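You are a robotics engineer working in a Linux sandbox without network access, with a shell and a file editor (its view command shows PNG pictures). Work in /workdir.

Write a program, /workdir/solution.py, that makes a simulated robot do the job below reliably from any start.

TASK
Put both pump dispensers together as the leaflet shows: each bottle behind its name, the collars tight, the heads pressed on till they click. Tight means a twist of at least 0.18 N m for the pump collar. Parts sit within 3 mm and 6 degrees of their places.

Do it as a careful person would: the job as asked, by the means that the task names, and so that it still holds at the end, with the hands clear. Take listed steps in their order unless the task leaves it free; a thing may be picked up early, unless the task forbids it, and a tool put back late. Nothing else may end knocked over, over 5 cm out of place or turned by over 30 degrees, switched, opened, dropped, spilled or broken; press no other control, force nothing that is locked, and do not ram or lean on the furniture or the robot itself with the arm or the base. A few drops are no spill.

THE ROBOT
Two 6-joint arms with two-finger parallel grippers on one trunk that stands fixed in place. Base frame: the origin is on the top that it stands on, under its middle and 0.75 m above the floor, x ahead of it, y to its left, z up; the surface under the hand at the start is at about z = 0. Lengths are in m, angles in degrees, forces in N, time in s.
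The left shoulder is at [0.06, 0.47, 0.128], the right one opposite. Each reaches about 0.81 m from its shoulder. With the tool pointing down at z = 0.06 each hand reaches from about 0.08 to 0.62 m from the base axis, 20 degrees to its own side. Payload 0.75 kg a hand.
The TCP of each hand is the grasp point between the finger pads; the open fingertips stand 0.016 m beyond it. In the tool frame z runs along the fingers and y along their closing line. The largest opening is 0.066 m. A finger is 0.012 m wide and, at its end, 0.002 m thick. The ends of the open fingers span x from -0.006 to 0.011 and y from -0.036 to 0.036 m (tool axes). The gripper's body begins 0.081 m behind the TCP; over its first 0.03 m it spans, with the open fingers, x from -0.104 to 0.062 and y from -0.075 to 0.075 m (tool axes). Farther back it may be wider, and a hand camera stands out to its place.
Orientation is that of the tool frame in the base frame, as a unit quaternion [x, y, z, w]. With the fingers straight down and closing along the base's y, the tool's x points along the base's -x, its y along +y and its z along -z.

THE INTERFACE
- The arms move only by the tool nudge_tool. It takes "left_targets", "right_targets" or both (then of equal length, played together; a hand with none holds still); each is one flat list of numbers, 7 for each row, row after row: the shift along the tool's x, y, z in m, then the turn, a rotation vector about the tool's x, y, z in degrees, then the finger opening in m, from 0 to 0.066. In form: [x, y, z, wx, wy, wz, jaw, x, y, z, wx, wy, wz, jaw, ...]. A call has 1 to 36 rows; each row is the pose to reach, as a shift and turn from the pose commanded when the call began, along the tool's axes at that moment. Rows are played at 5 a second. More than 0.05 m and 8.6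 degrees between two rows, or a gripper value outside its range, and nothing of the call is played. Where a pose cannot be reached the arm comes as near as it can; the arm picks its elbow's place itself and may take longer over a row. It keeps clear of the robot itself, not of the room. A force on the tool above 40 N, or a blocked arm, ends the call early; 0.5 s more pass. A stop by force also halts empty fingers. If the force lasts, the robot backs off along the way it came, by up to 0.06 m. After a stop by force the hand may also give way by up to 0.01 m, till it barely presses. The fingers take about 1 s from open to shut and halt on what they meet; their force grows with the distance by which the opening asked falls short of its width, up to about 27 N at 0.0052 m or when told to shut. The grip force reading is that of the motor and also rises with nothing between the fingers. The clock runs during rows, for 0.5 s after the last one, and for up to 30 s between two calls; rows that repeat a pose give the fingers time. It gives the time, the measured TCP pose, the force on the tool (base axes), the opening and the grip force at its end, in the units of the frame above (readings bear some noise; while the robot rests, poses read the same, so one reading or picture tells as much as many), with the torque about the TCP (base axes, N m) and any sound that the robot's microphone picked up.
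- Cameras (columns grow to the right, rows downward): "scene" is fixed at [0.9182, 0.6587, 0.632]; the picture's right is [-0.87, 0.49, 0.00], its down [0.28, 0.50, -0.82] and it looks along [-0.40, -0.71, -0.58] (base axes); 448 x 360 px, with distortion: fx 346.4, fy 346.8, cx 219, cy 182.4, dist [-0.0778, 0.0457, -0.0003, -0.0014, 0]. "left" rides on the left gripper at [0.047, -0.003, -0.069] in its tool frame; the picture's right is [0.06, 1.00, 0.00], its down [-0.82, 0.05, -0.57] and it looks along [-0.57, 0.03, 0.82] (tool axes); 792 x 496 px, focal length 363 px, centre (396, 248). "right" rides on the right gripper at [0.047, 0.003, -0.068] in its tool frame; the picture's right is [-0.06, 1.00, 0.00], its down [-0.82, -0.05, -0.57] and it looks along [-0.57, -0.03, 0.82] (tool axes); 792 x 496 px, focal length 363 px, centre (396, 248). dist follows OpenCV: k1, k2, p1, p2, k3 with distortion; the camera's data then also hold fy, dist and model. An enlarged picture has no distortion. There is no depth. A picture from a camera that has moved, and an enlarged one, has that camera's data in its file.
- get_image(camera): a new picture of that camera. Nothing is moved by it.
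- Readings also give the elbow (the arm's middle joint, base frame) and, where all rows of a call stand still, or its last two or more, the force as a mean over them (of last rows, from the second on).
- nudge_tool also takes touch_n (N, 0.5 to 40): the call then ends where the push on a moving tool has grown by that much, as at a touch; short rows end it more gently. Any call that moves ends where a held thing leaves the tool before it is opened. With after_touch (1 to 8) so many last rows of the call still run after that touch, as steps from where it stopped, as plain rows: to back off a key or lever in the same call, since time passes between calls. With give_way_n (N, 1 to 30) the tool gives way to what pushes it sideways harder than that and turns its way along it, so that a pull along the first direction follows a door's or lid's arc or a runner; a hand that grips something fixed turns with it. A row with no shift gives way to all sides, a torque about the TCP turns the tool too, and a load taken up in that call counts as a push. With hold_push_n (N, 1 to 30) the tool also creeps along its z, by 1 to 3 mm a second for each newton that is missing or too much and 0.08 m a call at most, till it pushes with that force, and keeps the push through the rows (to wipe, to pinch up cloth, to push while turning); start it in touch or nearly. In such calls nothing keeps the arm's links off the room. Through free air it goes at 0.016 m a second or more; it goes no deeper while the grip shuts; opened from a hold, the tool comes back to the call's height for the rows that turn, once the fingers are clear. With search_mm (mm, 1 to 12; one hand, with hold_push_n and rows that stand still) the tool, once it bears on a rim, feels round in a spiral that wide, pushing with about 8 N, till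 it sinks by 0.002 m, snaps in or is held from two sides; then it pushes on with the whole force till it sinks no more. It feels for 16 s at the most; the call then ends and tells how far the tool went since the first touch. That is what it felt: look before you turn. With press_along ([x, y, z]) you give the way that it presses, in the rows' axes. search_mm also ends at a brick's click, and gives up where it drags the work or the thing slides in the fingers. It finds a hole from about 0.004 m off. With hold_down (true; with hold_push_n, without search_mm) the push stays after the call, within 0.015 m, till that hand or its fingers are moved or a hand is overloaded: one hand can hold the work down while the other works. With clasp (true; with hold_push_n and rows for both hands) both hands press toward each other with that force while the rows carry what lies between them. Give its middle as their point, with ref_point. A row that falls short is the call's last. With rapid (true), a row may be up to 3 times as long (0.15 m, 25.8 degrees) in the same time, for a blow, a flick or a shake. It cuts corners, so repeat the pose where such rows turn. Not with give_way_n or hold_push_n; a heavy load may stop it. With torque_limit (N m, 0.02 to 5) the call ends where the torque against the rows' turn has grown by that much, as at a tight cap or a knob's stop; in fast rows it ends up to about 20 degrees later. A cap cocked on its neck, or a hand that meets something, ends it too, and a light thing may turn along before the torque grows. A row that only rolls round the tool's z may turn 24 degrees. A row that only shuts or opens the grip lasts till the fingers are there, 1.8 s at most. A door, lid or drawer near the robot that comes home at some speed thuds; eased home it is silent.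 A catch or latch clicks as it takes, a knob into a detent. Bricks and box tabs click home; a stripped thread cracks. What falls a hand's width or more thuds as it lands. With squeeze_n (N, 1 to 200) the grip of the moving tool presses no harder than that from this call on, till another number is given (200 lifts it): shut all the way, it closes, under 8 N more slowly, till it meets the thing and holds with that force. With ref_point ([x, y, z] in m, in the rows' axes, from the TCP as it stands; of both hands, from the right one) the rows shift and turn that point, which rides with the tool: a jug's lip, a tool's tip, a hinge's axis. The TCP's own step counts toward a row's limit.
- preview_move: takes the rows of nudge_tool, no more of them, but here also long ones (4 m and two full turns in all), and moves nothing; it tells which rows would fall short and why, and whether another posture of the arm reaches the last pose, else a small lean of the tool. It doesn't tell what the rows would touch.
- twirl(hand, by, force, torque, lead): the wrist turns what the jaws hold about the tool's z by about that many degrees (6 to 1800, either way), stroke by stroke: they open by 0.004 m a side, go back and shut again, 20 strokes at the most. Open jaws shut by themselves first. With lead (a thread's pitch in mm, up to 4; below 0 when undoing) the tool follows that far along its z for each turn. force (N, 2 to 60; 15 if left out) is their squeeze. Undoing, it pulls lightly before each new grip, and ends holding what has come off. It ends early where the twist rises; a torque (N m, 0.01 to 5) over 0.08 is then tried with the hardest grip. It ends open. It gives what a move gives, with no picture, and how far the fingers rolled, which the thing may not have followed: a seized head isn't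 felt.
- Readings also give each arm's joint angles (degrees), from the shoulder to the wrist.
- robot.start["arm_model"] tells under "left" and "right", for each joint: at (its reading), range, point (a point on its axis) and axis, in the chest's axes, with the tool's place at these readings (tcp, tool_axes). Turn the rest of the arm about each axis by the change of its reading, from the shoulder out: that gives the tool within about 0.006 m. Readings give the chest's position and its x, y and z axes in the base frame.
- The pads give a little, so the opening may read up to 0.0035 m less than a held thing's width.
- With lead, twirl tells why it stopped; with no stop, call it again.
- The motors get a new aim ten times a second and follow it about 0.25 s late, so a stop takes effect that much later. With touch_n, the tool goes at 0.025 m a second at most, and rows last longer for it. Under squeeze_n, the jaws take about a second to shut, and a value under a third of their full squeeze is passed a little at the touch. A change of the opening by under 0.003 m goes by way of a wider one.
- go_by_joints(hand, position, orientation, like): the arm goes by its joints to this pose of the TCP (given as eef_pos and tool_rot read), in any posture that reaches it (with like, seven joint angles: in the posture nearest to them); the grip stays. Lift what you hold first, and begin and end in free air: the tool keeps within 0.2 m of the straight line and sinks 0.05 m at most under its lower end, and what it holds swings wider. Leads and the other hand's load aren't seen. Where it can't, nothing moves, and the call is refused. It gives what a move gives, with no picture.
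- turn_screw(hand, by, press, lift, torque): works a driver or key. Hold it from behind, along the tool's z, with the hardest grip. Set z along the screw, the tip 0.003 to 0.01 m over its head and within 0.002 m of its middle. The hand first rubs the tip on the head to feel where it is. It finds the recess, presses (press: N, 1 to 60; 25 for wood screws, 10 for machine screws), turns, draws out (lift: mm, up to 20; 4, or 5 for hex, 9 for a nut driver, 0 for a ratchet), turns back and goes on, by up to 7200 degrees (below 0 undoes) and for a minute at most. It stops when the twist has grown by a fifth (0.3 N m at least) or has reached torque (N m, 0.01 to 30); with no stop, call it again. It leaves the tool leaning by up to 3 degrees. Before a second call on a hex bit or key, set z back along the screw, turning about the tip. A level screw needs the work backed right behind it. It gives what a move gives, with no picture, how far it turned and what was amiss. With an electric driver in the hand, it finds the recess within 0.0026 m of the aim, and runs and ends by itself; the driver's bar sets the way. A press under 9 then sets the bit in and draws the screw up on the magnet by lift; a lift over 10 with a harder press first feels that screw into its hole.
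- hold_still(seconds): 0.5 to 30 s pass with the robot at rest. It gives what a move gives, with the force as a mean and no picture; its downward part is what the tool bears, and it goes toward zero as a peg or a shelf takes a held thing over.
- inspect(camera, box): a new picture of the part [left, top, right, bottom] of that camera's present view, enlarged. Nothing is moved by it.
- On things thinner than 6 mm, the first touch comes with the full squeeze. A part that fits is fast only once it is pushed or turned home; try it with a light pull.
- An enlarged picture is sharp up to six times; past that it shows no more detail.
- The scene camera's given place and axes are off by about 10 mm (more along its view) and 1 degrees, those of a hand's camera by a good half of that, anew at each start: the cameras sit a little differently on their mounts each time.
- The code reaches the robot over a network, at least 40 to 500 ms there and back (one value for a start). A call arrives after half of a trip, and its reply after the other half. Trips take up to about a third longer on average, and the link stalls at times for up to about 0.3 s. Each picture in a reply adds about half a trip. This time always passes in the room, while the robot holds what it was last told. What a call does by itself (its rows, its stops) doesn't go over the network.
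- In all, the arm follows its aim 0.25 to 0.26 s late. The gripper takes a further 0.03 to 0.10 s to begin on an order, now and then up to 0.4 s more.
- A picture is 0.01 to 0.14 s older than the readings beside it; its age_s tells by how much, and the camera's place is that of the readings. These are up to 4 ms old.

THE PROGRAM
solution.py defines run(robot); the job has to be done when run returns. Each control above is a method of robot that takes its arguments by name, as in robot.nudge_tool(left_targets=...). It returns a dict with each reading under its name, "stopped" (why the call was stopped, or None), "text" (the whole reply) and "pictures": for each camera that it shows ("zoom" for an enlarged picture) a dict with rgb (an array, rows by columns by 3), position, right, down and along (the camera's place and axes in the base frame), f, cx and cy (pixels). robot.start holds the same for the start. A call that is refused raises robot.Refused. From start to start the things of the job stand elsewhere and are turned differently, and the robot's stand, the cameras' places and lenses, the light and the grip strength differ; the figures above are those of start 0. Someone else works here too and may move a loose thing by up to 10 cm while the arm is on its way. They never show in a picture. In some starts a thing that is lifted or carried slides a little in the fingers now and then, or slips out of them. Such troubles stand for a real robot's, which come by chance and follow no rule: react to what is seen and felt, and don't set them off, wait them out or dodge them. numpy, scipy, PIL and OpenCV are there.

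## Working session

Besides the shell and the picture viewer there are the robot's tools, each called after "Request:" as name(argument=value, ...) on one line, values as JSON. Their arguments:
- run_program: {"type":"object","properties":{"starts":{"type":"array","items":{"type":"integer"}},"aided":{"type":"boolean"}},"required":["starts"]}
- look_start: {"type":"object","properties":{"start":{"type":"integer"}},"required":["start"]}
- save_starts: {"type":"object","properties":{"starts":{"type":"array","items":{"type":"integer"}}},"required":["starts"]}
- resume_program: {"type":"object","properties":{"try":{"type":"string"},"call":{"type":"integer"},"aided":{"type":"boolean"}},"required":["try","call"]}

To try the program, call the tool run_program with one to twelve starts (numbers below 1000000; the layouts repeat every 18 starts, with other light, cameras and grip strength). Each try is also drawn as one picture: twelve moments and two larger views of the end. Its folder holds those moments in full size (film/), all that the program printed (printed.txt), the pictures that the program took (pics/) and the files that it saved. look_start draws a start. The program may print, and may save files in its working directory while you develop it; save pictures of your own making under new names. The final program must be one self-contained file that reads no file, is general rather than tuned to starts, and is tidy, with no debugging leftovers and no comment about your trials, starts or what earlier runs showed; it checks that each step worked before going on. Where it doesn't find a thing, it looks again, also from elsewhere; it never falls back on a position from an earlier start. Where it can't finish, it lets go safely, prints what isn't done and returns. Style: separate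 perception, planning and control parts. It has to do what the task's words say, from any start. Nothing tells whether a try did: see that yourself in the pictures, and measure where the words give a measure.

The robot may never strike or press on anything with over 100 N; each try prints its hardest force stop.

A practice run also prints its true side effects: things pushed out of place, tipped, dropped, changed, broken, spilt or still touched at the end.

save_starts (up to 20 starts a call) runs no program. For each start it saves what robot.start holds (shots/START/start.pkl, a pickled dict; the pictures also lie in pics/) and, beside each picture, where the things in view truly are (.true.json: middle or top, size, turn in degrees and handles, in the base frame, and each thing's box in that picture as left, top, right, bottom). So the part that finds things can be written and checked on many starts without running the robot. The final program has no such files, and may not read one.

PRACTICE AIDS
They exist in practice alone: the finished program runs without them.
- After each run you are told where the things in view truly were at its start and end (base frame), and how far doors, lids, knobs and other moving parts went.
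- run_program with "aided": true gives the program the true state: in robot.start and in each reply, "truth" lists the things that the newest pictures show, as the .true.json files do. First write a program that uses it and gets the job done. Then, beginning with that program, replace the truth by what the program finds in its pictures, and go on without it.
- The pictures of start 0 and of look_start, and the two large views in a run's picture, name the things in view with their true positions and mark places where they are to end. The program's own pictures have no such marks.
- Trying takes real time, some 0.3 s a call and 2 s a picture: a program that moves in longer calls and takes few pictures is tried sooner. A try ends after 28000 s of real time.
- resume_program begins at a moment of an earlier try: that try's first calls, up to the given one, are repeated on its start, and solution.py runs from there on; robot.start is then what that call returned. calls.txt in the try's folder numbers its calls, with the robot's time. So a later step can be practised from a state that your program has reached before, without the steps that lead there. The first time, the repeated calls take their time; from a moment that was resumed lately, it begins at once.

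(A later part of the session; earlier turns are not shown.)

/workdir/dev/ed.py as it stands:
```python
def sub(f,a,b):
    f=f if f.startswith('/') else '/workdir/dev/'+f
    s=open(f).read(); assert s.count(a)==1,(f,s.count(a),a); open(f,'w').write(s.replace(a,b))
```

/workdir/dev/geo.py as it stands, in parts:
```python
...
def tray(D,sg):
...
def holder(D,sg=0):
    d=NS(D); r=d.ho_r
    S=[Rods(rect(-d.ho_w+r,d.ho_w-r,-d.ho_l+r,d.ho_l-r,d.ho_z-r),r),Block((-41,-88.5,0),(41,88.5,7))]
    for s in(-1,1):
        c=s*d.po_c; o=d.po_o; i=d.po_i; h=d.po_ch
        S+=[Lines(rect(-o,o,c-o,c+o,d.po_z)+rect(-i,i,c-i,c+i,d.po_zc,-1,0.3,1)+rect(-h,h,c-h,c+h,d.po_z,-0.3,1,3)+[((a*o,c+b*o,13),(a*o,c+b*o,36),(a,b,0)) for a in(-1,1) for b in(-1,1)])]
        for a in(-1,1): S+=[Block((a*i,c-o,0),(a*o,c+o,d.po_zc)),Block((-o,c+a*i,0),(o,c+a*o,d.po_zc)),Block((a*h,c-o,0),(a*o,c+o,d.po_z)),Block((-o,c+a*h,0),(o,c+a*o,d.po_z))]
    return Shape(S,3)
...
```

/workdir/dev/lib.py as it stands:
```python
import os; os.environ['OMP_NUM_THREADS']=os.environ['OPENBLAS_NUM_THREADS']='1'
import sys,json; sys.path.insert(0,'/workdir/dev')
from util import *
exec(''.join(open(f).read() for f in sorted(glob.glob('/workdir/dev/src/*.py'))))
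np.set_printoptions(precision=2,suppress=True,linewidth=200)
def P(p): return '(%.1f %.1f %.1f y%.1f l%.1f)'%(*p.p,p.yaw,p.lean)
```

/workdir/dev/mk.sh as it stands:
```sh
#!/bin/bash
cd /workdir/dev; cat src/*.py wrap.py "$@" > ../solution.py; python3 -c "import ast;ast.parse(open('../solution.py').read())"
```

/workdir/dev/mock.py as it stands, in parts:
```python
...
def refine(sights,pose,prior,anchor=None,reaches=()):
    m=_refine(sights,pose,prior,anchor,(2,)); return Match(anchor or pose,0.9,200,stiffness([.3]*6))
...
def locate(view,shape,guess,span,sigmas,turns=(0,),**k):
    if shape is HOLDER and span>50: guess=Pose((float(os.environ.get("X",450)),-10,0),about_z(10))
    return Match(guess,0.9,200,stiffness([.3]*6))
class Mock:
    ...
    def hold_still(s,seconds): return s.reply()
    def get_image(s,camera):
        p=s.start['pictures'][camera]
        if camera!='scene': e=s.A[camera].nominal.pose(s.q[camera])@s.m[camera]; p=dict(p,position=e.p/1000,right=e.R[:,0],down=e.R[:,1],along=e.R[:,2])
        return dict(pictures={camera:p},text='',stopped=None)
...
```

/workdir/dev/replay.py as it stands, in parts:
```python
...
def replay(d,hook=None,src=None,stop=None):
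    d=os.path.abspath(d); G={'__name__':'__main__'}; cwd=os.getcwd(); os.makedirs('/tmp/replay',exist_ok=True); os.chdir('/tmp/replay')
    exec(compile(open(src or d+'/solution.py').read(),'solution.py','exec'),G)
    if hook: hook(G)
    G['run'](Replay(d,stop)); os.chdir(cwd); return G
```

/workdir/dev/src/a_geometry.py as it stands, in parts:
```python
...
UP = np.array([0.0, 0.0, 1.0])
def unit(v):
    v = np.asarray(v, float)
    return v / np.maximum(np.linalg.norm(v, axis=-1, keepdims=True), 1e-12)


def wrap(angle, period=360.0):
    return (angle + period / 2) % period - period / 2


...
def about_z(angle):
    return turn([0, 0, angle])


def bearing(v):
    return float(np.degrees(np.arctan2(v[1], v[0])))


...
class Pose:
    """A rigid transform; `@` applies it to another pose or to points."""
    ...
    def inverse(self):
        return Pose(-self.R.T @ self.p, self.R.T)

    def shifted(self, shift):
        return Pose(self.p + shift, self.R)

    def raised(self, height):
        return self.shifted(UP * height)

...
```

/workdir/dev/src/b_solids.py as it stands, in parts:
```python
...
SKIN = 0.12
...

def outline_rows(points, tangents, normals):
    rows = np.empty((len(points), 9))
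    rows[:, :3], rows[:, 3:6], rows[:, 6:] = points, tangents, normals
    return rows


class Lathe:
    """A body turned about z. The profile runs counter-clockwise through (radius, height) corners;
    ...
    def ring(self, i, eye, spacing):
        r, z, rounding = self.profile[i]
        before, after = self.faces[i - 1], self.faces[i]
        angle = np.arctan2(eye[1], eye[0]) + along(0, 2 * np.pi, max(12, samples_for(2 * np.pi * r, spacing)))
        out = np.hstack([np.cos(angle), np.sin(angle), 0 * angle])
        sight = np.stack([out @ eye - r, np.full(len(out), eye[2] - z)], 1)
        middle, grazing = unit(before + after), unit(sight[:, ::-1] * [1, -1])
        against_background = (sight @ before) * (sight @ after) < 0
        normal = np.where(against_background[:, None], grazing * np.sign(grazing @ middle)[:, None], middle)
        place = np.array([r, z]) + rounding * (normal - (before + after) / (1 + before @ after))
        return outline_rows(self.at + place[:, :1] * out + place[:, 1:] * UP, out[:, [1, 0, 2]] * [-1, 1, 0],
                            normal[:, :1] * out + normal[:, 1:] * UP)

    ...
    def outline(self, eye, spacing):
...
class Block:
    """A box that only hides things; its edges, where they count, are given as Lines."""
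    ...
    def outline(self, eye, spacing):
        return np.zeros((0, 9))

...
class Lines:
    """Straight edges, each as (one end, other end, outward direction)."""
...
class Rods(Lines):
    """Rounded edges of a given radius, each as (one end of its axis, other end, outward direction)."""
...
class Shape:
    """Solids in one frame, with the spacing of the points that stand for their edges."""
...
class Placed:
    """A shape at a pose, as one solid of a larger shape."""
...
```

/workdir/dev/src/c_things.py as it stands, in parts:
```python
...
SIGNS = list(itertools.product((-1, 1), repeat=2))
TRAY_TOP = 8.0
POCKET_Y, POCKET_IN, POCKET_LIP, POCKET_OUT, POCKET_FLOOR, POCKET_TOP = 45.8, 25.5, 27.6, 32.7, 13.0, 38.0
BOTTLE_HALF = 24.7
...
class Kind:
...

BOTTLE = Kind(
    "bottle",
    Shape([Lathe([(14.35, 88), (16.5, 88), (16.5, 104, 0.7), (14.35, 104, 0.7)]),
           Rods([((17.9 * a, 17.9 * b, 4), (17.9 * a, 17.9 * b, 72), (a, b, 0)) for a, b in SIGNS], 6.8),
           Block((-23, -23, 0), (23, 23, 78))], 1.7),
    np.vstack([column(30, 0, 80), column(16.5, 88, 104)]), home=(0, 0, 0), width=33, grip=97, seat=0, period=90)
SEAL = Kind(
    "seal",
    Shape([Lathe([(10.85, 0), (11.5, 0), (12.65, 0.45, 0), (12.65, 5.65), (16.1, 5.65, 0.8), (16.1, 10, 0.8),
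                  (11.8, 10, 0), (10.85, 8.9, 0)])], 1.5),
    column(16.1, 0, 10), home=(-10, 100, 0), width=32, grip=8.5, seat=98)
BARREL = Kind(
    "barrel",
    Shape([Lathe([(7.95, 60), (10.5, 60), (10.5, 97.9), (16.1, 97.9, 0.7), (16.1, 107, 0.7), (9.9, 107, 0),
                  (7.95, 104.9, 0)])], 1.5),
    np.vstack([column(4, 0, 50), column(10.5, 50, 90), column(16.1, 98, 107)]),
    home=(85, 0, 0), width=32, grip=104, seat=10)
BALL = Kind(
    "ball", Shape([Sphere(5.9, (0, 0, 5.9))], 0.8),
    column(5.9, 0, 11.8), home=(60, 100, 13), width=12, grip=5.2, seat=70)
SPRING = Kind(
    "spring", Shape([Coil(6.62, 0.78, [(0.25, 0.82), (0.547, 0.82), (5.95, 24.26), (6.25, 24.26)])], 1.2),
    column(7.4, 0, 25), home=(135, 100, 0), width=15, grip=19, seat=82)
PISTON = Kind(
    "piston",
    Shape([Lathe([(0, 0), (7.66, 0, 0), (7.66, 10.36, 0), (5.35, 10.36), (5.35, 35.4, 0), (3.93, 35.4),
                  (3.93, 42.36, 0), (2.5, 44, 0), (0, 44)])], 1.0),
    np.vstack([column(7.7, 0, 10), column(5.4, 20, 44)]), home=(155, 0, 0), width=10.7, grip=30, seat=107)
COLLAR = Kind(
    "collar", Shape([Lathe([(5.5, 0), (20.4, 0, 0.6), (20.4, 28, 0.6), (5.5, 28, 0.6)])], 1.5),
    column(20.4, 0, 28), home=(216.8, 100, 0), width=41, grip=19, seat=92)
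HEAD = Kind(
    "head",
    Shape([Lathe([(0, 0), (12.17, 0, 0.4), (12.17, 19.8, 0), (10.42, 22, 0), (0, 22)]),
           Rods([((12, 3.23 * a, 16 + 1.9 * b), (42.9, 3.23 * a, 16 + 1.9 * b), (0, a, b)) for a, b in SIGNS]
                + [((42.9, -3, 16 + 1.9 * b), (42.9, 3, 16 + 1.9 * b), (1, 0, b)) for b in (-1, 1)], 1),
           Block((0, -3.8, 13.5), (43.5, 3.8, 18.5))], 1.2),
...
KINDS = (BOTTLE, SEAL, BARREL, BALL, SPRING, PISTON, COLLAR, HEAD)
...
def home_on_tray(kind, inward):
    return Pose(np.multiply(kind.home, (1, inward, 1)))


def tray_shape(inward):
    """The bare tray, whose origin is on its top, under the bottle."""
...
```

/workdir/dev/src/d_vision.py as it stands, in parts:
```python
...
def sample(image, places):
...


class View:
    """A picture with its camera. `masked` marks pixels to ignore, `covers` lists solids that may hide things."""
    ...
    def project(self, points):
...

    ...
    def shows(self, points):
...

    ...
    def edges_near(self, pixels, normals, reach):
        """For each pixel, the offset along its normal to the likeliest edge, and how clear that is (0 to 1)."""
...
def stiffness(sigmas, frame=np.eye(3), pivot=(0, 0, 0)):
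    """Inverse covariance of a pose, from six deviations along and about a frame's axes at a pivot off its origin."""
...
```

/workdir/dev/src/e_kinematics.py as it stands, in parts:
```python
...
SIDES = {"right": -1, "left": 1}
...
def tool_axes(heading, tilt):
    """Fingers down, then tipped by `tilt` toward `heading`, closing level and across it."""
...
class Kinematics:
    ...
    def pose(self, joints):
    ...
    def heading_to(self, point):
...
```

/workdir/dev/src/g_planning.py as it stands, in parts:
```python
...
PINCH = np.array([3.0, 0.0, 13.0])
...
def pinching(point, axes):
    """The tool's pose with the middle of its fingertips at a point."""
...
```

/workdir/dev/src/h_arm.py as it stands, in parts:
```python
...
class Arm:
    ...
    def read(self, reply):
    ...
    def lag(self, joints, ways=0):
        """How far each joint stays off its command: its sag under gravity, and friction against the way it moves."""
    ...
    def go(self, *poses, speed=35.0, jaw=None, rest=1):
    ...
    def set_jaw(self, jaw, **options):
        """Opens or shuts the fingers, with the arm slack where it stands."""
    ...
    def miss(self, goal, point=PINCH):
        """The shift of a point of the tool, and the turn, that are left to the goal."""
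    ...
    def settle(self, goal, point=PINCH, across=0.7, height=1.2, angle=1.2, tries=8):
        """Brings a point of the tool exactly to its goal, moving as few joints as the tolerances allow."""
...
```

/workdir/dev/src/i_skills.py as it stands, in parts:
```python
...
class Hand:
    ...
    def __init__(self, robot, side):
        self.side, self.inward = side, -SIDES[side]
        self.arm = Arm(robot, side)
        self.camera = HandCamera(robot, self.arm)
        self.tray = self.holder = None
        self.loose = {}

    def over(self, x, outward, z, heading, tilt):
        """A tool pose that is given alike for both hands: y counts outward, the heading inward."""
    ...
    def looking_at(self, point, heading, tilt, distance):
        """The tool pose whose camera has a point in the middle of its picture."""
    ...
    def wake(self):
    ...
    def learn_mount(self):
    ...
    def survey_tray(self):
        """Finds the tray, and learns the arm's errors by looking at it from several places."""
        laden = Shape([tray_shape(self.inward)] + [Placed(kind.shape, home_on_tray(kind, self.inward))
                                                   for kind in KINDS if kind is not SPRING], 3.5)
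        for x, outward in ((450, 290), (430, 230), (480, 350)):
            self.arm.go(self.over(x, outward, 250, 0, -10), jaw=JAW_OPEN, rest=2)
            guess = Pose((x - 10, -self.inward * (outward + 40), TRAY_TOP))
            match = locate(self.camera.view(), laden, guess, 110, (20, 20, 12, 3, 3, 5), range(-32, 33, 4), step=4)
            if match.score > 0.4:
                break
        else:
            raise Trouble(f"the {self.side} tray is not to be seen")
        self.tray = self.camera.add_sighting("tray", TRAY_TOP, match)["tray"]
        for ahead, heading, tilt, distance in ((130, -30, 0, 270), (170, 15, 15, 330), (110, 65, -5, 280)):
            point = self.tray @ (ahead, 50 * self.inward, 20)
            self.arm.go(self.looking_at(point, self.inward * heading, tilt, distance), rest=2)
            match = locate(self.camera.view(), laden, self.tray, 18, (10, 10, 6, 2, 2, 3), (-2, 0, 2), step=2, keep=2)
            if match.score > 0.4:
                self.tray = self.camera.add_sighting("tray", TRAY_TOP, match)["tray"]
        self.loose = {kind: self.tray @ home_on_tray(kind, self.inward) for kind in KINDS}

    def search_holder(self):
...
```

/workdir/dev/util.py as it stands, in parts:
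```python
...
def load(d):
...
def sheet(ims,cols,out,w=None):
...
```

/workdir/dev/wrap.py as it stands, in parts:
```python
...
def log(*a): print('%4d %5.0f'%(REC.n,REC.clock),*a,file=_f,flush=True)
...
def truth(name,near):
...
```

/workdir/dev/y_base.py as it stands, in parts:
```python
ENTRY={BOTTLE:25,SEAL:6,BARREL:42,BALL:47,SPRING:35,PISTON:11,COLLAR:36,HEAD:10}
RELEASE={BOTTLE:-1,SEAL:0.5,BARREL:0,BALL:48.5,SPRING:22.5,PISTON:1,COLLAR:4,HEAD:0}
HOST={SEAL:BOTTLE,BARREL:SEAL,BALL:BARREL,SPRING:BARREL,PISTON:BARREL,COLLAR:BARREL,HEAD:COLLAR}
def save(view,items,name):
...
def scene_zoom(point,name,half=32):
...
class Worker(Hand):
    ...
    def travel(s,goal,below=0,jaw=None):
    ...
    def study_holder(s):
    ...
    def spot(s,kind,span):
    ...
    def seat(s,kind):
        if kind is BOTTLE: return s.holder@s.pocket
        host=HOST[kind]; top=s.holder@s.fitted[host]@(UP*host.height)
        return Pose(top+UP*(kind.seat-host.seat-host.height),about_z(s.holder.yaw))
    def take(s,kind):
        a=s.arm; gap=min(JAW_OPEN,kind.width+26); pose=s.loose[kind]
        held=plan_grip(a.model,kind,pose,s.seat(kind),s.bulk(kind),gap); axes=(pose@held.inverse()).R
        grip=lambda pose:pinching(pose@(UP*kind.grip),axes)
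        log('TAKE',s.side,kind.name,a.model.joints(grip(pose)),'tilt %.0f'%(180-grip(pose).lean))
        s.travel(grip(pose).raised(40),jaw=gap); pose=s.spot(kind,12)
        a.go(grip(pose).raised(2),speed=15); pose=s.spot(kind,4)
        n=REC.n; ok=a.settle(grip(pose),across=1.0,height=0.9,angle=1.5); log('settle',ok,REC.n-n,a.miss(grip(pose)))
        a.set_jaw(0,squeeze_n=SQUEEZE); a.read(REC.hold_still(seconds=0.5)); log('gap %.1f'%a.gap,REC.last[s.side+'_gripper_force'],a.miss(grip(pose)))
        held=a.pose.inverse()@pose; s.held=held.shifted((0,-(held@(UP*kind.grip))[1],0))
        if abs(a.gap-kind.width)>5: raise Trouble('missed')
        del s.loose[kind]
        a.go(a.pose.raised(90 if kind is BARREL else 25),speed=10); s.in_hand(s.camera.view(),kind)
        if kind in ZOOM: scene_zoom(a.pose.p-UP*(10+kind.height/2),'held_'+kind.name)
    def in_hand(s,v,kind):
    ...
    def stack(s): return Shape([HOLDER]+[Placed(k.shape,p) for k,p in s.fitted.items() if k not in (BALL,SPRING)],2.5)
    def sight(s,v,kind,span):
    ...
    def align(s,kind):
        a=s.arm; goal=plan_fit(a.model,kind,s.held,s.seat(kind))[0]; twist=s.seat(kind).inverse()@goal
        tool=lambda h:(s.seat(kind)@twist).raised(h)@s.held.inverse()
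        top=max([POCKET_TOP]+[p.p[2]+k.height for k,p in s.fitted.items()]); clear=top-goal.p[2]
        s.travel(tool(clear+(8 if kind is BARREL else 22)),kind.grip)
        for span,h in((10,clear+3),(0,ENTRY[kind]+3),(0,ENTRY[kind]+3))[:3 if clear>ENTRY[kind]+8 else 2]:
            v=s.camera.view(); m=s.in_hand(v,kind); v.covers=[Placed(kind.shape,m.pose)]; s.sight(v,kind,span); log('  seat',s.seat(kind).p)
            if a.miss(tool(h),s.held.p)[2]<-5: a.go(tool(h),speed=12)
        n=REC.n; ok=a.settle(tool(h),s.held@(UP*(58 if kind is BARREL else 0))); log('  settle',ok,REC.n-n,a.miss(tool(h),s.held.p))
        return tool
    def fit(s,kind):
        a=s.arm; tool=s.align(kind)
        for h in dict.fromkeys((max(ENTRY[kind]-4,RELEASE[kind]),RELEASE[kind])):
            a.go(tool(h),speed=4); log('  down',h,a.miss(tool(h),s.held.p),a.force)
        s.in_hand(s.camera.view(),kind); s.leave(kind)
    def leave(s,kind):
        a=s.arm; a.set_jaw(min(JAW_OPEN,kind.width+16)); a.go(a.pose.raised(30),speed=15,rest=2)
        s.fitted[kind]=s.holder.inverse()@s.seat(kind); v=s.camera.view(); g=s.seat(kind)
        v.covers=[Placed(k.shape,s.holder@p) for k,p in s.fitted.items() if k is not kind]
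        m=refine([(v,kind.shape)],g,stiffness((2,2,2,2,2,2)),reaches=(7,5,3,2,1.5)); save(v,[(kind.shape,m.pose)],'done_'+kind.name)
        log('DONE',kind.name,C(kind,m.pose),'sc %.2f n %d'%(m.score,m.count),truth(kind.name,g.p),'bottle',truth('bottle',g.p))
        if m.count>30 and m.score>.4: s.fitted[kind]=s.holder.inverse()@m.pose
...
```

View /tmp/a.png

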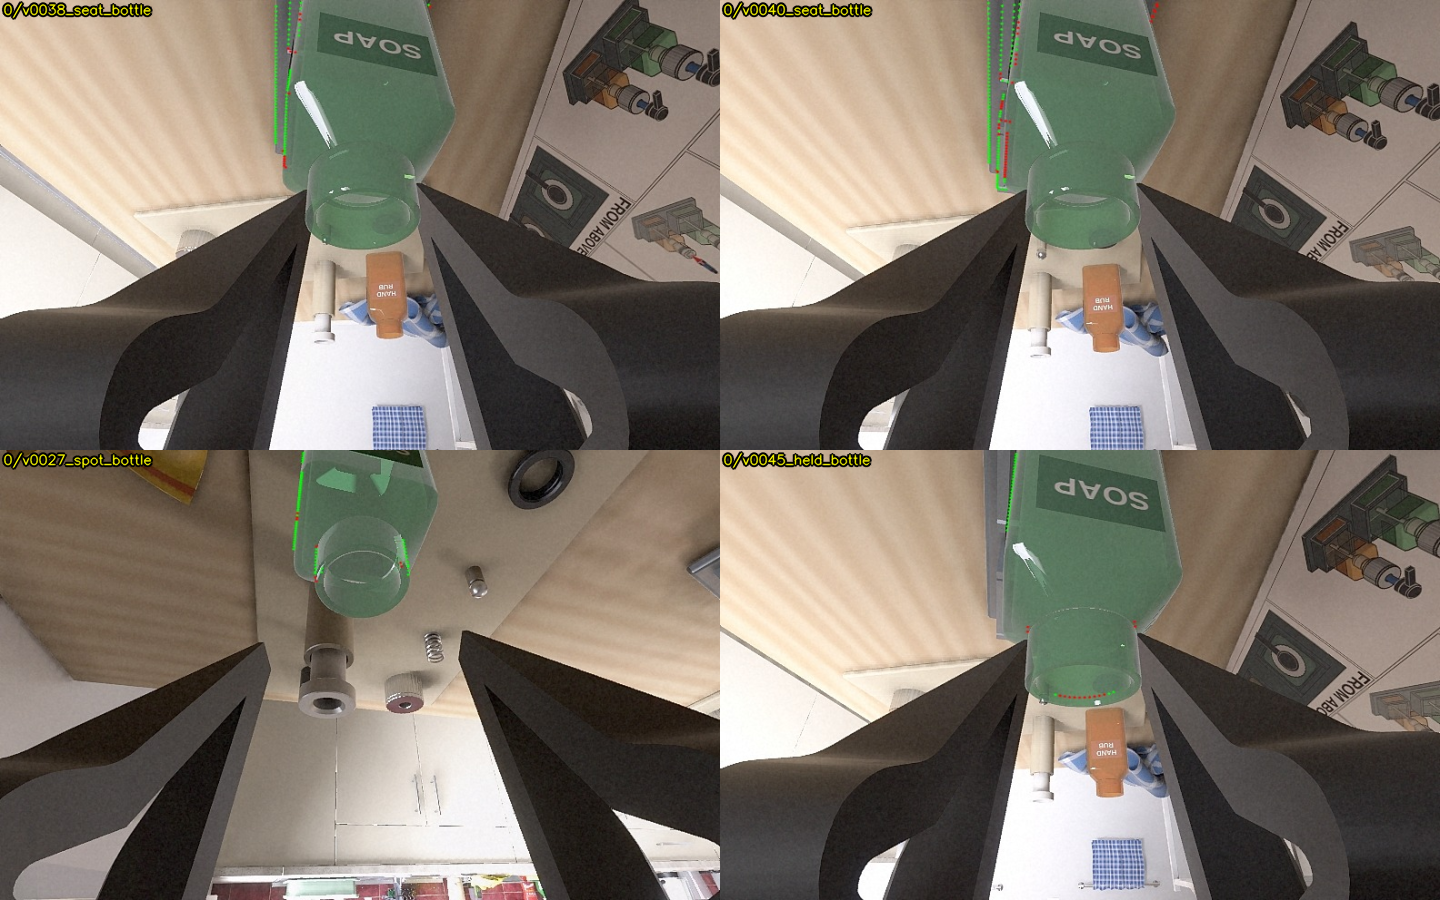

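```bash
cd /workdir/dev; cut -c1-165 ../runs/013_start9/log.txt | grep -vE "held|seat " | sed -n '1,32p'; grep -E "DONE|TROUBLE|spot seal" ../runs/013_start9/log.txt | cut -c1-165 | tail -8; python3 v.py '013_start*' 4 400 'z*'
```

```text
  24    37 holder (420.8 -11.4 2.9 y-25.3 l0.4) 0.78 (421.8 -10.8 0.0 y-25.2 l0.0) TRUE(427 -11 z0..38 y-26 l0) [ 0.34  0.17 -0.04 -0.78  1.27 -2.44  0.96 -0.46 -0.5
  26    39 holder (420.0 -11.1 2.2 y-25.2 l0.5) 0.75 (421.4 -11.0 0.0 y-25.3 l0.0) TRUE(427 -11 z0..38 y-26 l0) [ 0.3   0.35 -0.23 -0.75  1.43 -2.38  1.23 -0.16 -0.5
  26    39 TAKE right bottle [ 18.08   0.84 113.36   0.51  42.6    2.7 ] tilt 22
  28    43 spot bottle [c 453.2 -340.3 z6.6 y-2.2 l0.6] sc 0.50 n 65 moved [ 0.49 -0.55 -1.41] TRUE(458 -340 z8..112 y4 l0)
  30    45 spot bottle [c 455.4 -338.6 z6.8 y5.3 l0.4] sc 0.80 n 41 moved [2.24 2.59 0.19] TRUE(458 -340 z8..112 y4 l0)
  34    50 settle True 4 [-0.67  0.25  0.48  0.16  0.61  0.32]
  36    53 gap 31.5 11.4 [-0.96  0.37 -0.07  0.21  0.79  0.24]
  40    59   stack (425.3 -12.4 3.0 y-25.5 l0.4) sc 0.39 n 94 TRUE(427 -11 z0..38 y-26 l0)
  42    60   stack (425.3 -11.3 3.5 y-25.8 l0.4) sc 0.55 n 56 TRUE(427 -11 z0..38 y-26 l0)
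  43    62   settle True 1 [ 0.32  0.4   0.84  0.15 -0.72  0.79]
  44    63   down 21 [-0.18  0.25 -0.31  0.05 -0.2   0.37] [8.8 7.8 0.6]
  45    66   down -1 [ -6.04  -8.49 -20.27  -2.27   1.45   0.61] [ 0.3 -1.1 17.3]
  49    69 DONE bottle [c 405.6 -52.8 z16.4 y-25.8 l0.4] sc 0.00 n 30 TRUE(403 -63 z23..136 y65 l13) bottle TRUE(403 -63 z23..136 y65 l13)
  49    69 TAKE right seal [ 31.11  14.14 114.76   0.41  27.9    2.81] tilt 22
  51    73 spot seal [c 436.6 -240.1 z7.7 y3.8 l0.1] sc 0.59 n 136 moved [ 0.46  1.07 -0.27] TRUE(442 -240 z8..18 y-176 l0)
  53    75 spot seal [c 437.0 -239.8 z7.0 y3.8 l0.4] sc 0.68 n 132 moved [ 0.46  0.31 -0.72] TRUE(442 -240 z8..18 y-176 l0)
  55    78 settle True 2 [-0.52 -0.28 -0.61 -0.13 -0.16  0.5 ]
  57    81 gap 31.5 14.4 [-0.96  0.01 -0.81  0.09  0.02  0.2 ]
  61    86   stack (420.8 -11.4 1.2 y-25.4 l0.3) sc 0.52 n 195 TRUE(427 -11 z0..38 y-26 l0)
  61    86   host bottle [c 401.4 -52.7 z14.3 y-25.4 l0.3] chg [0. 0. 0.] sc 0.00 n 30 TRUE(403 -63 z23..136 y65 l13)
  63    88   stack (421.4 -11.7 0.9 y-25.0 l0.2) sc 0.45 n 134 TRUE(427 -11 z0..38 y-26 l0)
  63    88   host bottle [c 403.2 -53.4 z14.1 y-25.0 l0.3] chg [ 1.17 -0.53  0.  ] sc 0.07 n 26 TRUE(403 -63 z23..136 y64 l14)
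  65    90   settle True 2 [ 0.24 -0.45  0.16 -0.9   0.55 -0.07]
  66    91   down 2 [-1.13 -1.47 -6.18 -0.59  0.58 -0.  ] [-3.6 -5.4  3.7]
  67    92   down 0.5 [-2.1  -2.8  -6.26 -0.91  0.83  0.  ] [1.9 3.  7.1]
  71    96 DONE seal [c 404.0 -54.8 z111.7 y-25.0 l0.5] sc 0.11 n 133 TRUE(414 -55 z107..141 y-143 l61) bottle TRUE(403 -63 z23..136 y64 l14)
  71    96 TAKE right barrel [15.61 14.88 92.79  0.54 49.13  2.64] tilt 22
  73   100 spot barrel [c 537.5 -334.6 z7.2 y3.8 l0.6] sc 0.71 n 129 moved [-0.65  0.02 -0.8 ] TRUE(543 -334 z8..115 y-176 l0)
  75   102 spot barrel [c 537.7 -334.4 z7.0 y3.8 l0.7] sc 0.78 n 121 moved [ 0.13  0.26 -0.18] TRUE(543 -334 z8..115 y-176 l0)
  76   103 settle True 1 [ 0.47  0.6  -0.41  0.07 -0.23 -0.11]
  78   106 gap 30.6 14.5 [ 0.23  0.59 -0.16  0.06 -0.17 -0.06]
  83   113   stack (421.7 -11.5 0.2 y-25.5 l0.6) sc 0.57 n 248 TRUE(427 -11 z0..38 y-26 l0)
  71    96 DONE seal [c 404.0 -54.8 z111.7 y-25.0 l0.5] sc 0.11 n 133 TRUE(414 -55 z107..141 y-143 l61) bottle TRUE(403 -63 z23..136 y64 l14)
 100   133 DONE barrel [c 402.2 -52.6 z22.2 y-25.5 l0.5] sc 0.05 n 91 TRUE(437 -17 z26..140 y-154 l28) bottle TRUE(407 -53 z12..116 y64 l0)
 123   160 DONE ball [c 400.9 -53.2 z83.9 y-25.5 l0.0] sc 0.00 n 0 TRUE(519 202 z21..33 y-171 l0) bottle TRUE(407 -53 z12..116 y64 l0)
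 149   191 DONE spring [c 398.8 -54.4 z96.8 y-25.7 l0.4] sc 0.14 n 39 TRUE(416 -61 z16..41 y-160 l0) bottle TRUE(407 -53 z12..116 y64 l0)
 171   220 DONE piston [c 402.4 -53.6 z121.6 y-25.5 l3.6] sc 0.18 n 181 TRUE(419 -44 z14..62 y-47 l35) bottle TRUE(407 -53 z12..116 y64 l0)
 223   292 DONE bottle [c 444.0 30.8 z12.4 y-25.5 l0.7] sc 0.13 n 47 TRUE(430 38 z12..113 y-26 l55) bottle TRUE(430 38 z12..113 y-26 l55)
 225   295 spot seal [c 454.1 193.9 z5.0 y9.6 l0.0] sc 0.04 n 130 moved [ 8.74  3.01 -2.97] TRUE(480 214 z8..18 y-170 l0)
 225   295 TROUBLE lost seal
4
```

View /tmp/a.png

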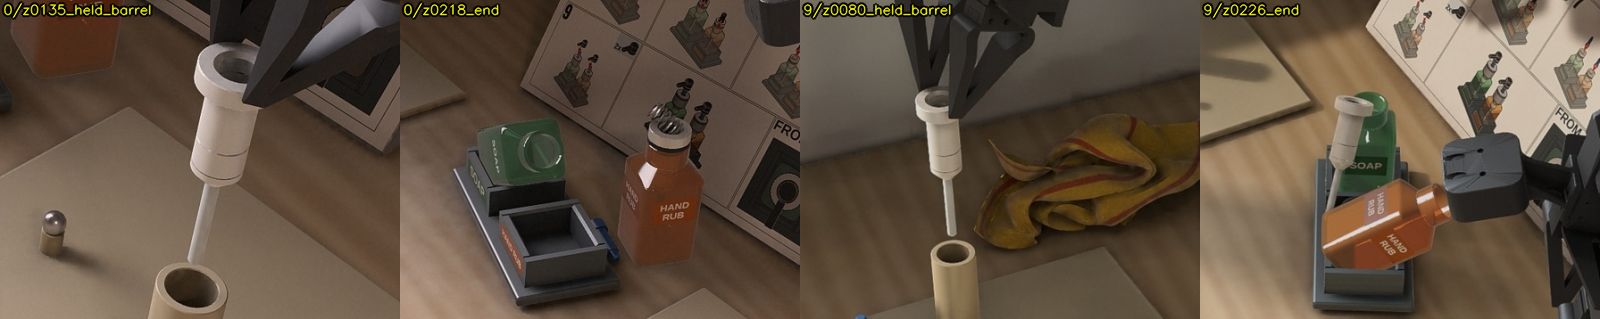

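```bash
cd /workdir/dev; cat > /tmp/t.py <<'E'
import sys; sys.path.insert(0,'/workdir/dev')
from replay import *
out=[]
for d in sorted(glob.glob('/workdir/runs/013*')):
    def hook(G):
        f=G['HandCamera'].view; V={}
        def view(s):
            v=f(s); V.setdefault(s,[]).append((G['REC'].n-1,s.arm.joints,np.uint8(v.rgb),v.f,v.centre,v.masked)); return v
        G['HandCamera'].view=view; t=G['Worker'].in_hand
        def ih(s,v,kind):
            if kind is G['BOTTLE'] and not hasattr(s,'x'):
                s.x=1
                for n,q,rgb,ff,c,mk in V[s.camera][:-1]:
                    e=s.arm.model.pose(q)@s.camera.mount; out.append(dict(d=d,side=s.side,n=n,rgb=rgb,f=ff,cx=c[0]+.5,cy=c[1]+.5,mask=mk,eye=(e.p,e.R),tray=(s.tray.p,s.tray.R)))
            return t(s,v,kind)
        G['Worker'].in_hand=ih
    replay(d,hook)
pickle.dump(out,open('/tmp/bviews.pkl','wb'))
E
python3 /tmp/t.py; cat > /tmp/t2.py <<'E'
import sys; sys.path.insert(0,'/workdir/dev')
from lib import *
V=pickle.load(open('/tmp/bviews.pkl','rb')); ims=[]
for p in V:
    v=View(p,Pose(*p['eye'])); v.masked=p['mask']; T=Pose(*p['tray']); inw=-SIDES[p['side']]
    laden=Shape([tray_shape(inw)]+[Placed(k.shape,home_on_tray(k,inw)) for k in KINDS if k is not SPRING],3.5)
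    T=refine([(v,laden)],T,stiffness((2,2,2,.5,.5,.5))).pose
    for a in (0,90,180,270):
        F=T@Pose(R=about_z(a)); e=unit(F.inverse()@v.eye.p-(24.7,0,50))
        if e[0]>.25 and v.shows(F@np.array([[24.7,0,52]]))[0]:
            y,z=np.meshgrid(np.arange(-30,30,.25),np.arange(110,0,-.25)); im=sample(v.rgb,v.project(F@np.stack([0*y+24.8,y,z],-1)))
            im=np.uint8(255*(im[...,::-1]/255)**.7).copy()
            for zz in range(0,111,10): cv2.line(im,(0,(110-zz)*4),(12,(110-zz)*4),(0,255,255)); cv2.putText(im,str(zz),(12,(110-zz)*4+3),0,.3,(0,255,255))
            cv2.putText(im,'%s %d %.2f'%(p['d'][-1],p['n'],e[0]),(60,12),0,.4,(0,255,255)); ims.append(im)
sheet(ims[:12],6,'/tmp/a.png')
E
python3 /tmp/t2.py
```

```text
(no output)
```

View /tmp/a.png

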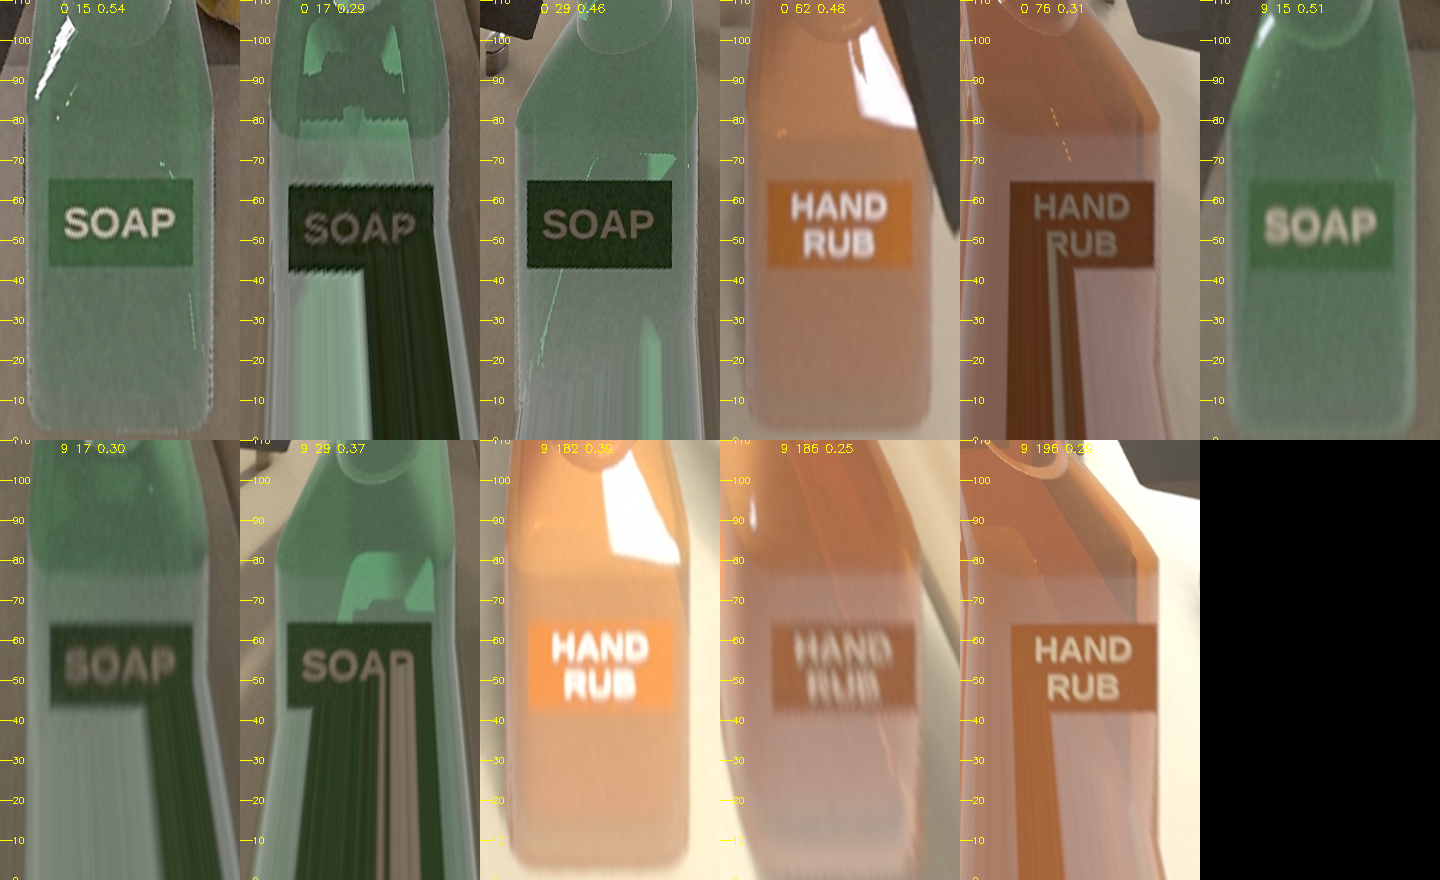

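```bash
cd /workdir/dev; python3 - <<'E'
from ed import sub
sub('src/b_solids.py','''        place = np.array([r, z]) + rounding * (normal - (before + after) / (1 + before @ after))
''','''        inset = rounding * ((before + after) / (1 + before @ after) - normal)
        place, normal = np.array([r, z]) - inset, normal + inset / SKIN
''')
sub('src/b_solids.py','''def outline_rows(points, tangents, normals):
''','''def outline_rows(points, tangents, normals):
    """Edge points with their tangents and normals; SKIN times the normal leads out of the solid."""
''')
sub('src/c_things.py','''    Shape([Lathe([(14.35, 88), (16.5, 88), (16.5, 104, 0.7), (14.35, 104, 0.7)]),
           Rods([((17.9 * a, 17.9 * b, 4), (17.9 * a, 17.9 * b, 72), (a, b, 0)) for a, b in SIGNS], 6.8),
           Block((-23, -23, 0), (23, 23, 78))], 1.7),''','''    Shape([Lathe([(14.35, 88), (16.5, 88), (16.5, 104, 0.7), (14.35, 104, 0.7)]),
           Rods([((17.9 * a, 17.9 * b, 4), (17.9 * a, 17.9 * b, 72), (a, b, 0)) for a, b in SIGNS], 6.8),
           Block((-25, -18, 0), (25, 18, 76)), Block((-18, -25, 0), (18, 25, 76)), Block((-22, -22, 0), (22, 22, 78)),
           Lathe([(0, 76), (24, 76), (16, 88), (0, 88)])]
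          + [Placed(BOTTLE_LABEL, Pose(R=about_z(angle))) for angle in (0, 90, 180, 270)], 1.7),''')
sub('src/c_things.py','''BOTTLE = Kind(''','''BOTTLE_LABEL = Shape([Lines([((25.25, -18, z), (25.25, 18, z), (1, 0, 0)) for z in (43.5, 65.5)]
                            + [((25.25, y, 43.5), (25.25, y, 65.5), (1, 0, 0)) for y in (-18, 18)])], 1.7)
BOTTLE = Kind(''')
sub('src/c_things.py',',\n           Lathe([(0, 76), (24, 76), (16, 88), (0, 88)])]',']')
sub('src/c_things.py','32.7, 13.0, 38.0','32.7, 12.0, 38.0')
E
cat >> lib.py <<'E'
def draw(view,items,gamma=0.7,zoom=1,at=None,size=None):
    im=np.uint8(255*(view.rgb[...,::-1]/255)**gamma).copy(); o=np.zeros(2)
    if at is not None:
        o=view.project(at)-np.array(size)/2/zoom; im=cv2.warpAffine(im,np.array([[zoom,0,-o[0]*zoom],[0,zoom,-o[1]*zoom]]),size,flags=cv2.INTER_CUBIC)
    for shape,pose in items:
        _,px,n=view.outline(shape,pose)
        if len(px)==0: continue
        off,cl=view.edges_near(px,n,2)
        for (x,y),f,c in zip((px-o)*zoom,off,cl): cv2.circle(im,(int(x*16),int(y*16)),14,(0,255,0) if c>0.3 and abs(f)<1 else (0,0,255),-1,cv2.LINE_AA,4)
    return im
def label(im,t):
    for c,k in(((0,0,0),3),((0,255,255),1)): cv2.putText(im,t,(3,14),0,.45,c,k,cv2.LINE_AA)
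    return im
E
cat > /tmp/t2.py <<'E'
import sys; sys.path.insert(0,'/workdir/dev')
from lib import *
V=pickle.load(open('/tmp/bviews.pkl','rb')); ims=[]
for p in V:
    v=View(p,Pose(*p['eye'])); v.masked=p['mask']; T=Pose(*p['tray'])
    if np.linalg.norm(v.eye.p-T@(UP*100))<150 and v.shows(T@np.array([UP*100]))[0]:
        m=locate(v,BOTTLE.shape,T,12,(6,6,2,1,1,4),(-6,0,6)); print(p['n'],P(T.inverse()@m.pose),m.score,m.count)
        ims.append(label(draw(v,[(BOTTLE.shape,m.pose)],zoom=1.6,at=m.pose@(-10,0,85),size=(400,420)),'%.2f'%m.score))
sheet(ims[:8],4,'/tmp/a.png')
E
python3 /tmp/t2.py
```

```text
27 (-1.6 -0.9 0.3 y-1.1 l1.4) 0.6147441149092655 229
29 (0.4 -0.7 0.4 y0.1 l0.2) 0.7056108184507867 310
74 (-0.3 0.6 -0.5 y0.3 l0.8) 0.5512332819157316 176
76 (-1.0 0.1 0.1 y0.1 l0.6) 0.7020173325385084 272
27 (0.8 -1.9 -0.5 y-0.4 l1.3) 0.7108559373056268 155
29 (-0.0 0.4 -0.4 y-0.0 l0.7) 0.6691146113015779 237
194 (-0.5 -0.1 -0.2 y0.2 l1.0) 0.7450610405597696 190
196 (0.2 0.2 0.1 y-0.0 l0.8) 0.7373782123210432 290
```

View /tmp/a.png

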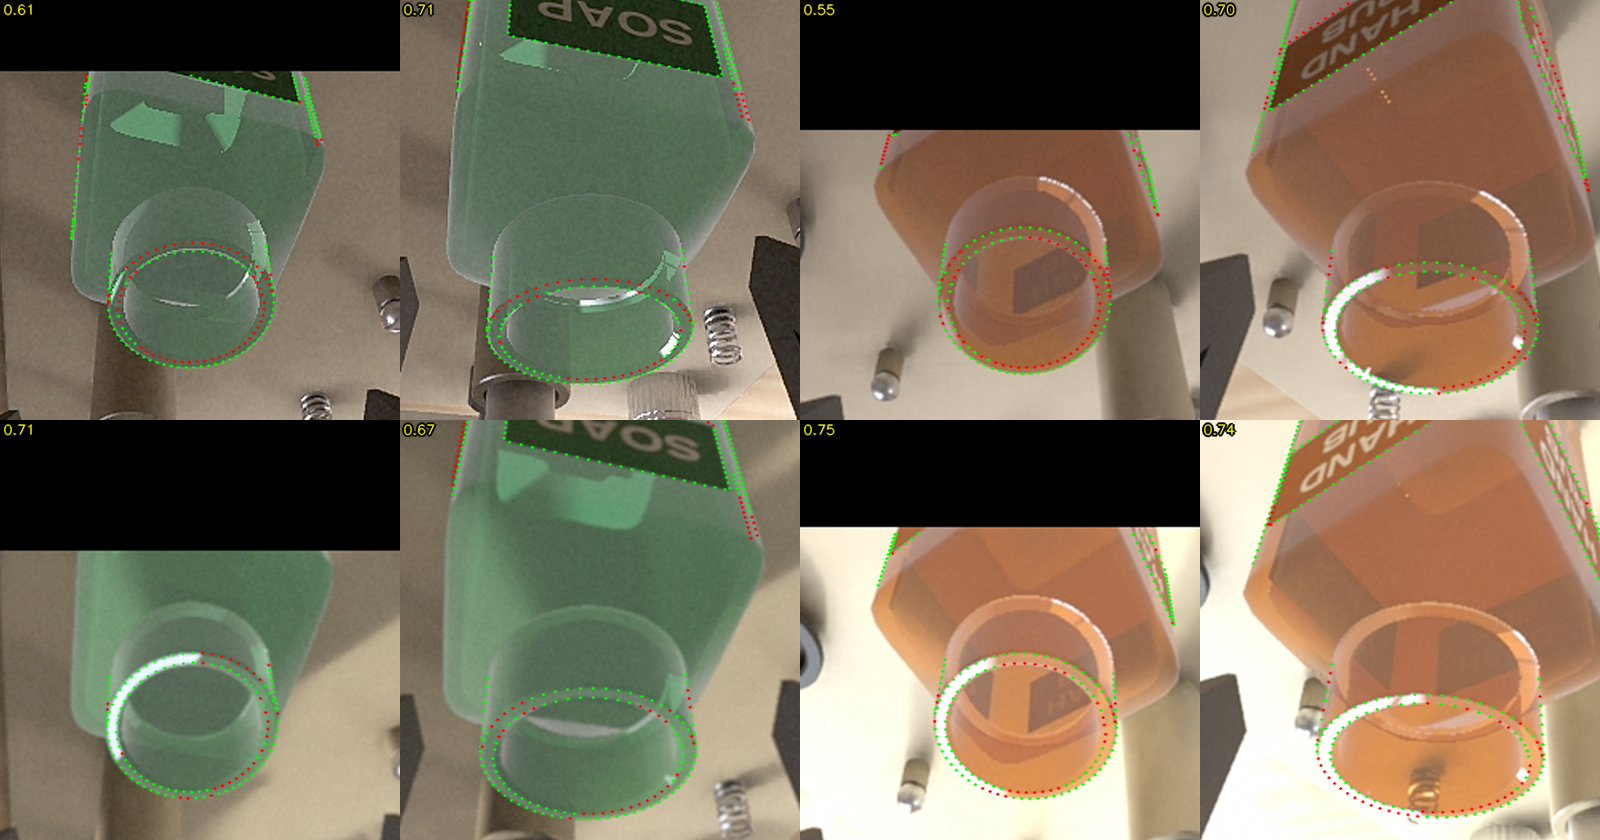

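```bash
cd /workdir/dev; python3 - <<'E'
from ed import sub
sub('src/c_things.py','grip=8.5, seat=98','grip=9.3, seat=98.3')
sub('src/c_things.py','grip=104, seat=10)','grip=104, seat=10.4)')
sub('src/c_things.py','grip=5.2, seat=70','grip=5.6, seat=67')
sub('y_base.py','''ENTRY={BOTTLE:25,SEAL:6,BARREL:42,BALL:47,SPRING:35,PISTON:11,COLLAR:36,HEAD:10}
RELEASE={BOTTLE:-1,SEAL:0.5,BARREL:0,BALL:48.5,SPRING:22.5,PISTON:1,COLLAR:4,HEAD:0}
HOST={SEAL:BOTTLE,BARREL:SEAL,BALL:BARREL,SPRING:BARREL,PISTON:BARREL,COLLAR:BARREL,HEAD:COLLAR}''','''ENTRY={BOTTLE:26,SEAL:6,BARREL:52,BALL:50,SPRING:35,PISTON:11,COLLAR:36,HEAD:10}
RELEASE={BOTTLE:0,SEAL:0.5,BARREL:0.5,BALL:51,SPRING:23,PISTON:1,COLLAR:4,HEAD:0}
HOST={SEAL:BOTTLE,BARREL:SEAL,BALL:BARREL,SPRING:BARREL,PISTON:BARREL,COLLAR:BARREL,HEAD:PISTON}''')
sub('y_base.py',"s.travel(grip(pose).raised(40),jaw=gap); pose=s.spot(kind,12)","""s.travel(grip(pose).raised(35),jaw=gap)
        try: pose=s.spot(kind,12)
        except Trouble:
            a.go(a.pose.raised(80),s.looking_at(pose.p,a.model.heading_to(pose.p),-8,260),jaw=66,rest=2); v=s.camera.view()
            m=locate(v,kind.shape,pose,120,(9,9,1,1,1,6),range(0,kind.period or 1,8),step=2,keep=6); log('wide',P(m.pose),m.score); s.loose[kind]=m.pose
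            if m.score<.4 or np.linalg.norm(m.pose.p-pose.p)<5: raise
            return s.take(kind)""")
sub('y_base.py',"""        s.travel(tool(clear+(8 if kind is BARREL else 22)),kind.grip)
""","""        if kind is BOTTLE:
            t=tool(clear+30); s.travel(t.shifted(about_z(bearing(t.R[:,2]))@(-20,-75*s.inward,0)),kind.grip)
            v=s.camera.view(); m=s.in_hand(v,kind); v.covers=[Placed(kind.shape,m.pose)]; s.sight(v,kind,10)
            a.go(t,tool(clear+5),speed=20); a.settle(tool(clear+4),s.held.p); return tool
        s.travel(tool(clear+(8 if kind is BARREL else 22)),kind.grip)
""")
sub('y_base.py',"max(ENTRY[kind]-4,RELEASE[kind])","max(ENTRY[kind]-7,RELEASE[kind])")
sub('y_base.py',"a.force)\n        s.in_hand(s.camera.view(),kind); s.leave(kind)","a.force)\n            if a.miss(tool(h),s.held.p)[2]<-4: break\n        s.in_hand(s.camera.view(),kind); s.leave(kind)")
sub('y_base.py',"(58 if kind","(50 if kind")
sub('y_base.py',"m=refine([(v,kind.shape)],g,stiffness((2,2,2,2,2,2)),reaches=(7,5,3,2,1.5));","m=locate(v,kind.shape,g,2,(2,2,6,2,2,2),step=1);")
sub('src/i_skills.py','''            if match.score > 0.4:
                self.holder''','''            if match.score > 0.55:
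                self.holder''')
E
cat > x7.py <<'E'
def state(s,tag):
    a=s.arm; REC.get_image(camera=s.side); p=s.seat(COLLAR).p
    log(tag,'collar',truth('collar',p),'piston',truth('piston',p),'head',truth('head',p),'holder',truth('holder',p),'bottle',truth('bottle',p))
def collar(s):
    a=s.arm; s.take(COLLAR); tool=s.align(COLLAR); scene_zoom(a.pose.p-UP*25,'hover')
    for h in range(32,-6,-4):
        a.go(tool(h),speed=3); m=a.miss(tool(h),s.held.p); log('  down',h,m,a.force)
        if m[2]<-5: break
    state(s,'placed'); s.in_hand(s.camera.view(),COLLAR); c=(a.pose@s.held).p; hd=a.model.heading_to(c); c[:2]=s.seat(COLLAR).p[:2]
    for k in range(9):
        T=lambda sw,dz=0: pinching(c+UP*(COLLAR.grip+dz),tool_axes(hd+sw,20))
        a.set_jaw(54); sw0=wrap(bearing(a.pose.R[:,1])-90-hd); a.go(*[T(x) for x in np.linspace(sw0,55,8)]); a.settle(T(55),across=1,height=1.5,angle=1.5)
        if k in(0,2): scene_zoom(c+UP*15,'open'); state(s,'open')
        a.set_jaw(0,squeeze_n=20); a.read(REC.hold_still(seconds=.5)); tight=False
        for sw in (33,11,-11,-33,-55):
            a.go(*[T(x,-3) for x in np.linspace(sw+22,sw,5)[1:]],rest=2); m=a.miss(T(sw)); lag=a.joints-a.aim
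            log('   turn',sw,m,'lag',lag,'F',a.force,'T',a.torque,'gap %.1f'%a.gap)
            if abs(lag[5])>1.7: tight=True; break
        c[2]=(a.pose@PINCH)[2]-COLLAR.grip; state(s,'stroke%d'%k)
        if tight: break
    s.leave(COLLAR); scene_zoom(c+UP*15,'tight')
def head(s):
    a=s.arm; s.take(HEAD); tool=s.align(HEAD); scene_zoom(a.pose.p-UP*15,'hover')
    for h in range(8,-60,-4):
        a.go(tool(h),speed=3); m=a.miss(tool(h),s.held.p); log('  down',h,m,a.force); click='click' in REC.last['text']
        if h%8==0: state(s,'   ')
        if click or m[2]<-30: break
    state(s,'pressed'); scene_zoom(a.pose.p-UP*15,'pressed'); s.leave(HEAD); state(s,'end')
def main(robot):
    H={s:Worker(robot,s) for s in SIDES}
    for h in H.values(): h.wake()
    for h in H.values(): h.learn_mount(); h.survey_tray(); h.search_holder(); h.study_holder(); h.travel(h.over(440, 300, 220, 25, 10))
    for h in H.values():
        try:
            for kind in KINDS[:6]: h.take(kind); h.fit(kind)
            collar(h); head(h)
        except Trouble as e: log('TROUBLE',e); h.arm.set_jaw(60)
        h.travel(h.over(440, 300, 220, 25, 10))
    scene_zoom(h.holder.p+UP*90,'end',45)
E
./mk.sh y_base.py x7.py; python3 mock.py 0 | tail -2;  grep -E "False|TROU|TAKE" /tmp/mock/log.txt | cut -c1-150 | tail -12
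```

```text
 623   733 cpu 10.938661806

 124   133 TAKE right spring [24.99 33.68 79.72 -0.   44.59 -0.  ] tilt 22
 143   151 TAKE right piston [ 13.01  33.88  75.69   5.52  55.2  -19.2 ] tilt 16
 162   170 TAKE right collar [21.91 45.74 59.41  0.   46.85 -0.  ] tilt 28
 288   352 TAKE right head [13.28 42.38 65.09 -0.   50.53  0.  ] tilt 22
 335   394 TAKE left bottle [-20.22  -0.78 115.47  -0.    43.3   -0.  ] tilt 22
 354   414 TAKE left seal [-32.97  14.11 114.87   0.    29.02   0.  ] tilt 22
 372   430 TAKE left barrel [-16.76   9.87 102.07   0.    40.07   0.  ] tilt 28
 393   454 TAKE left ball [-28.61  22.34  99.39   0.    36.26  -0.  ] tilt 22
 411   470 TAKE left spring [-24.99  33.68  79.72  -0.    44.59   0.  ] tilt 22
 430   489 TAKE left piston [-13.01  33.88  75.69  -5.52  55.2   19.2 ] tilt 16
 449   508 TAKE left collar [-21.91  45.74  59.41  -0.    46.85   0.  ] tilt 28
 575   691 TAKE left head [-11.15  43.05  63.84  -8.02  52.27  20.88] tilt 22
```

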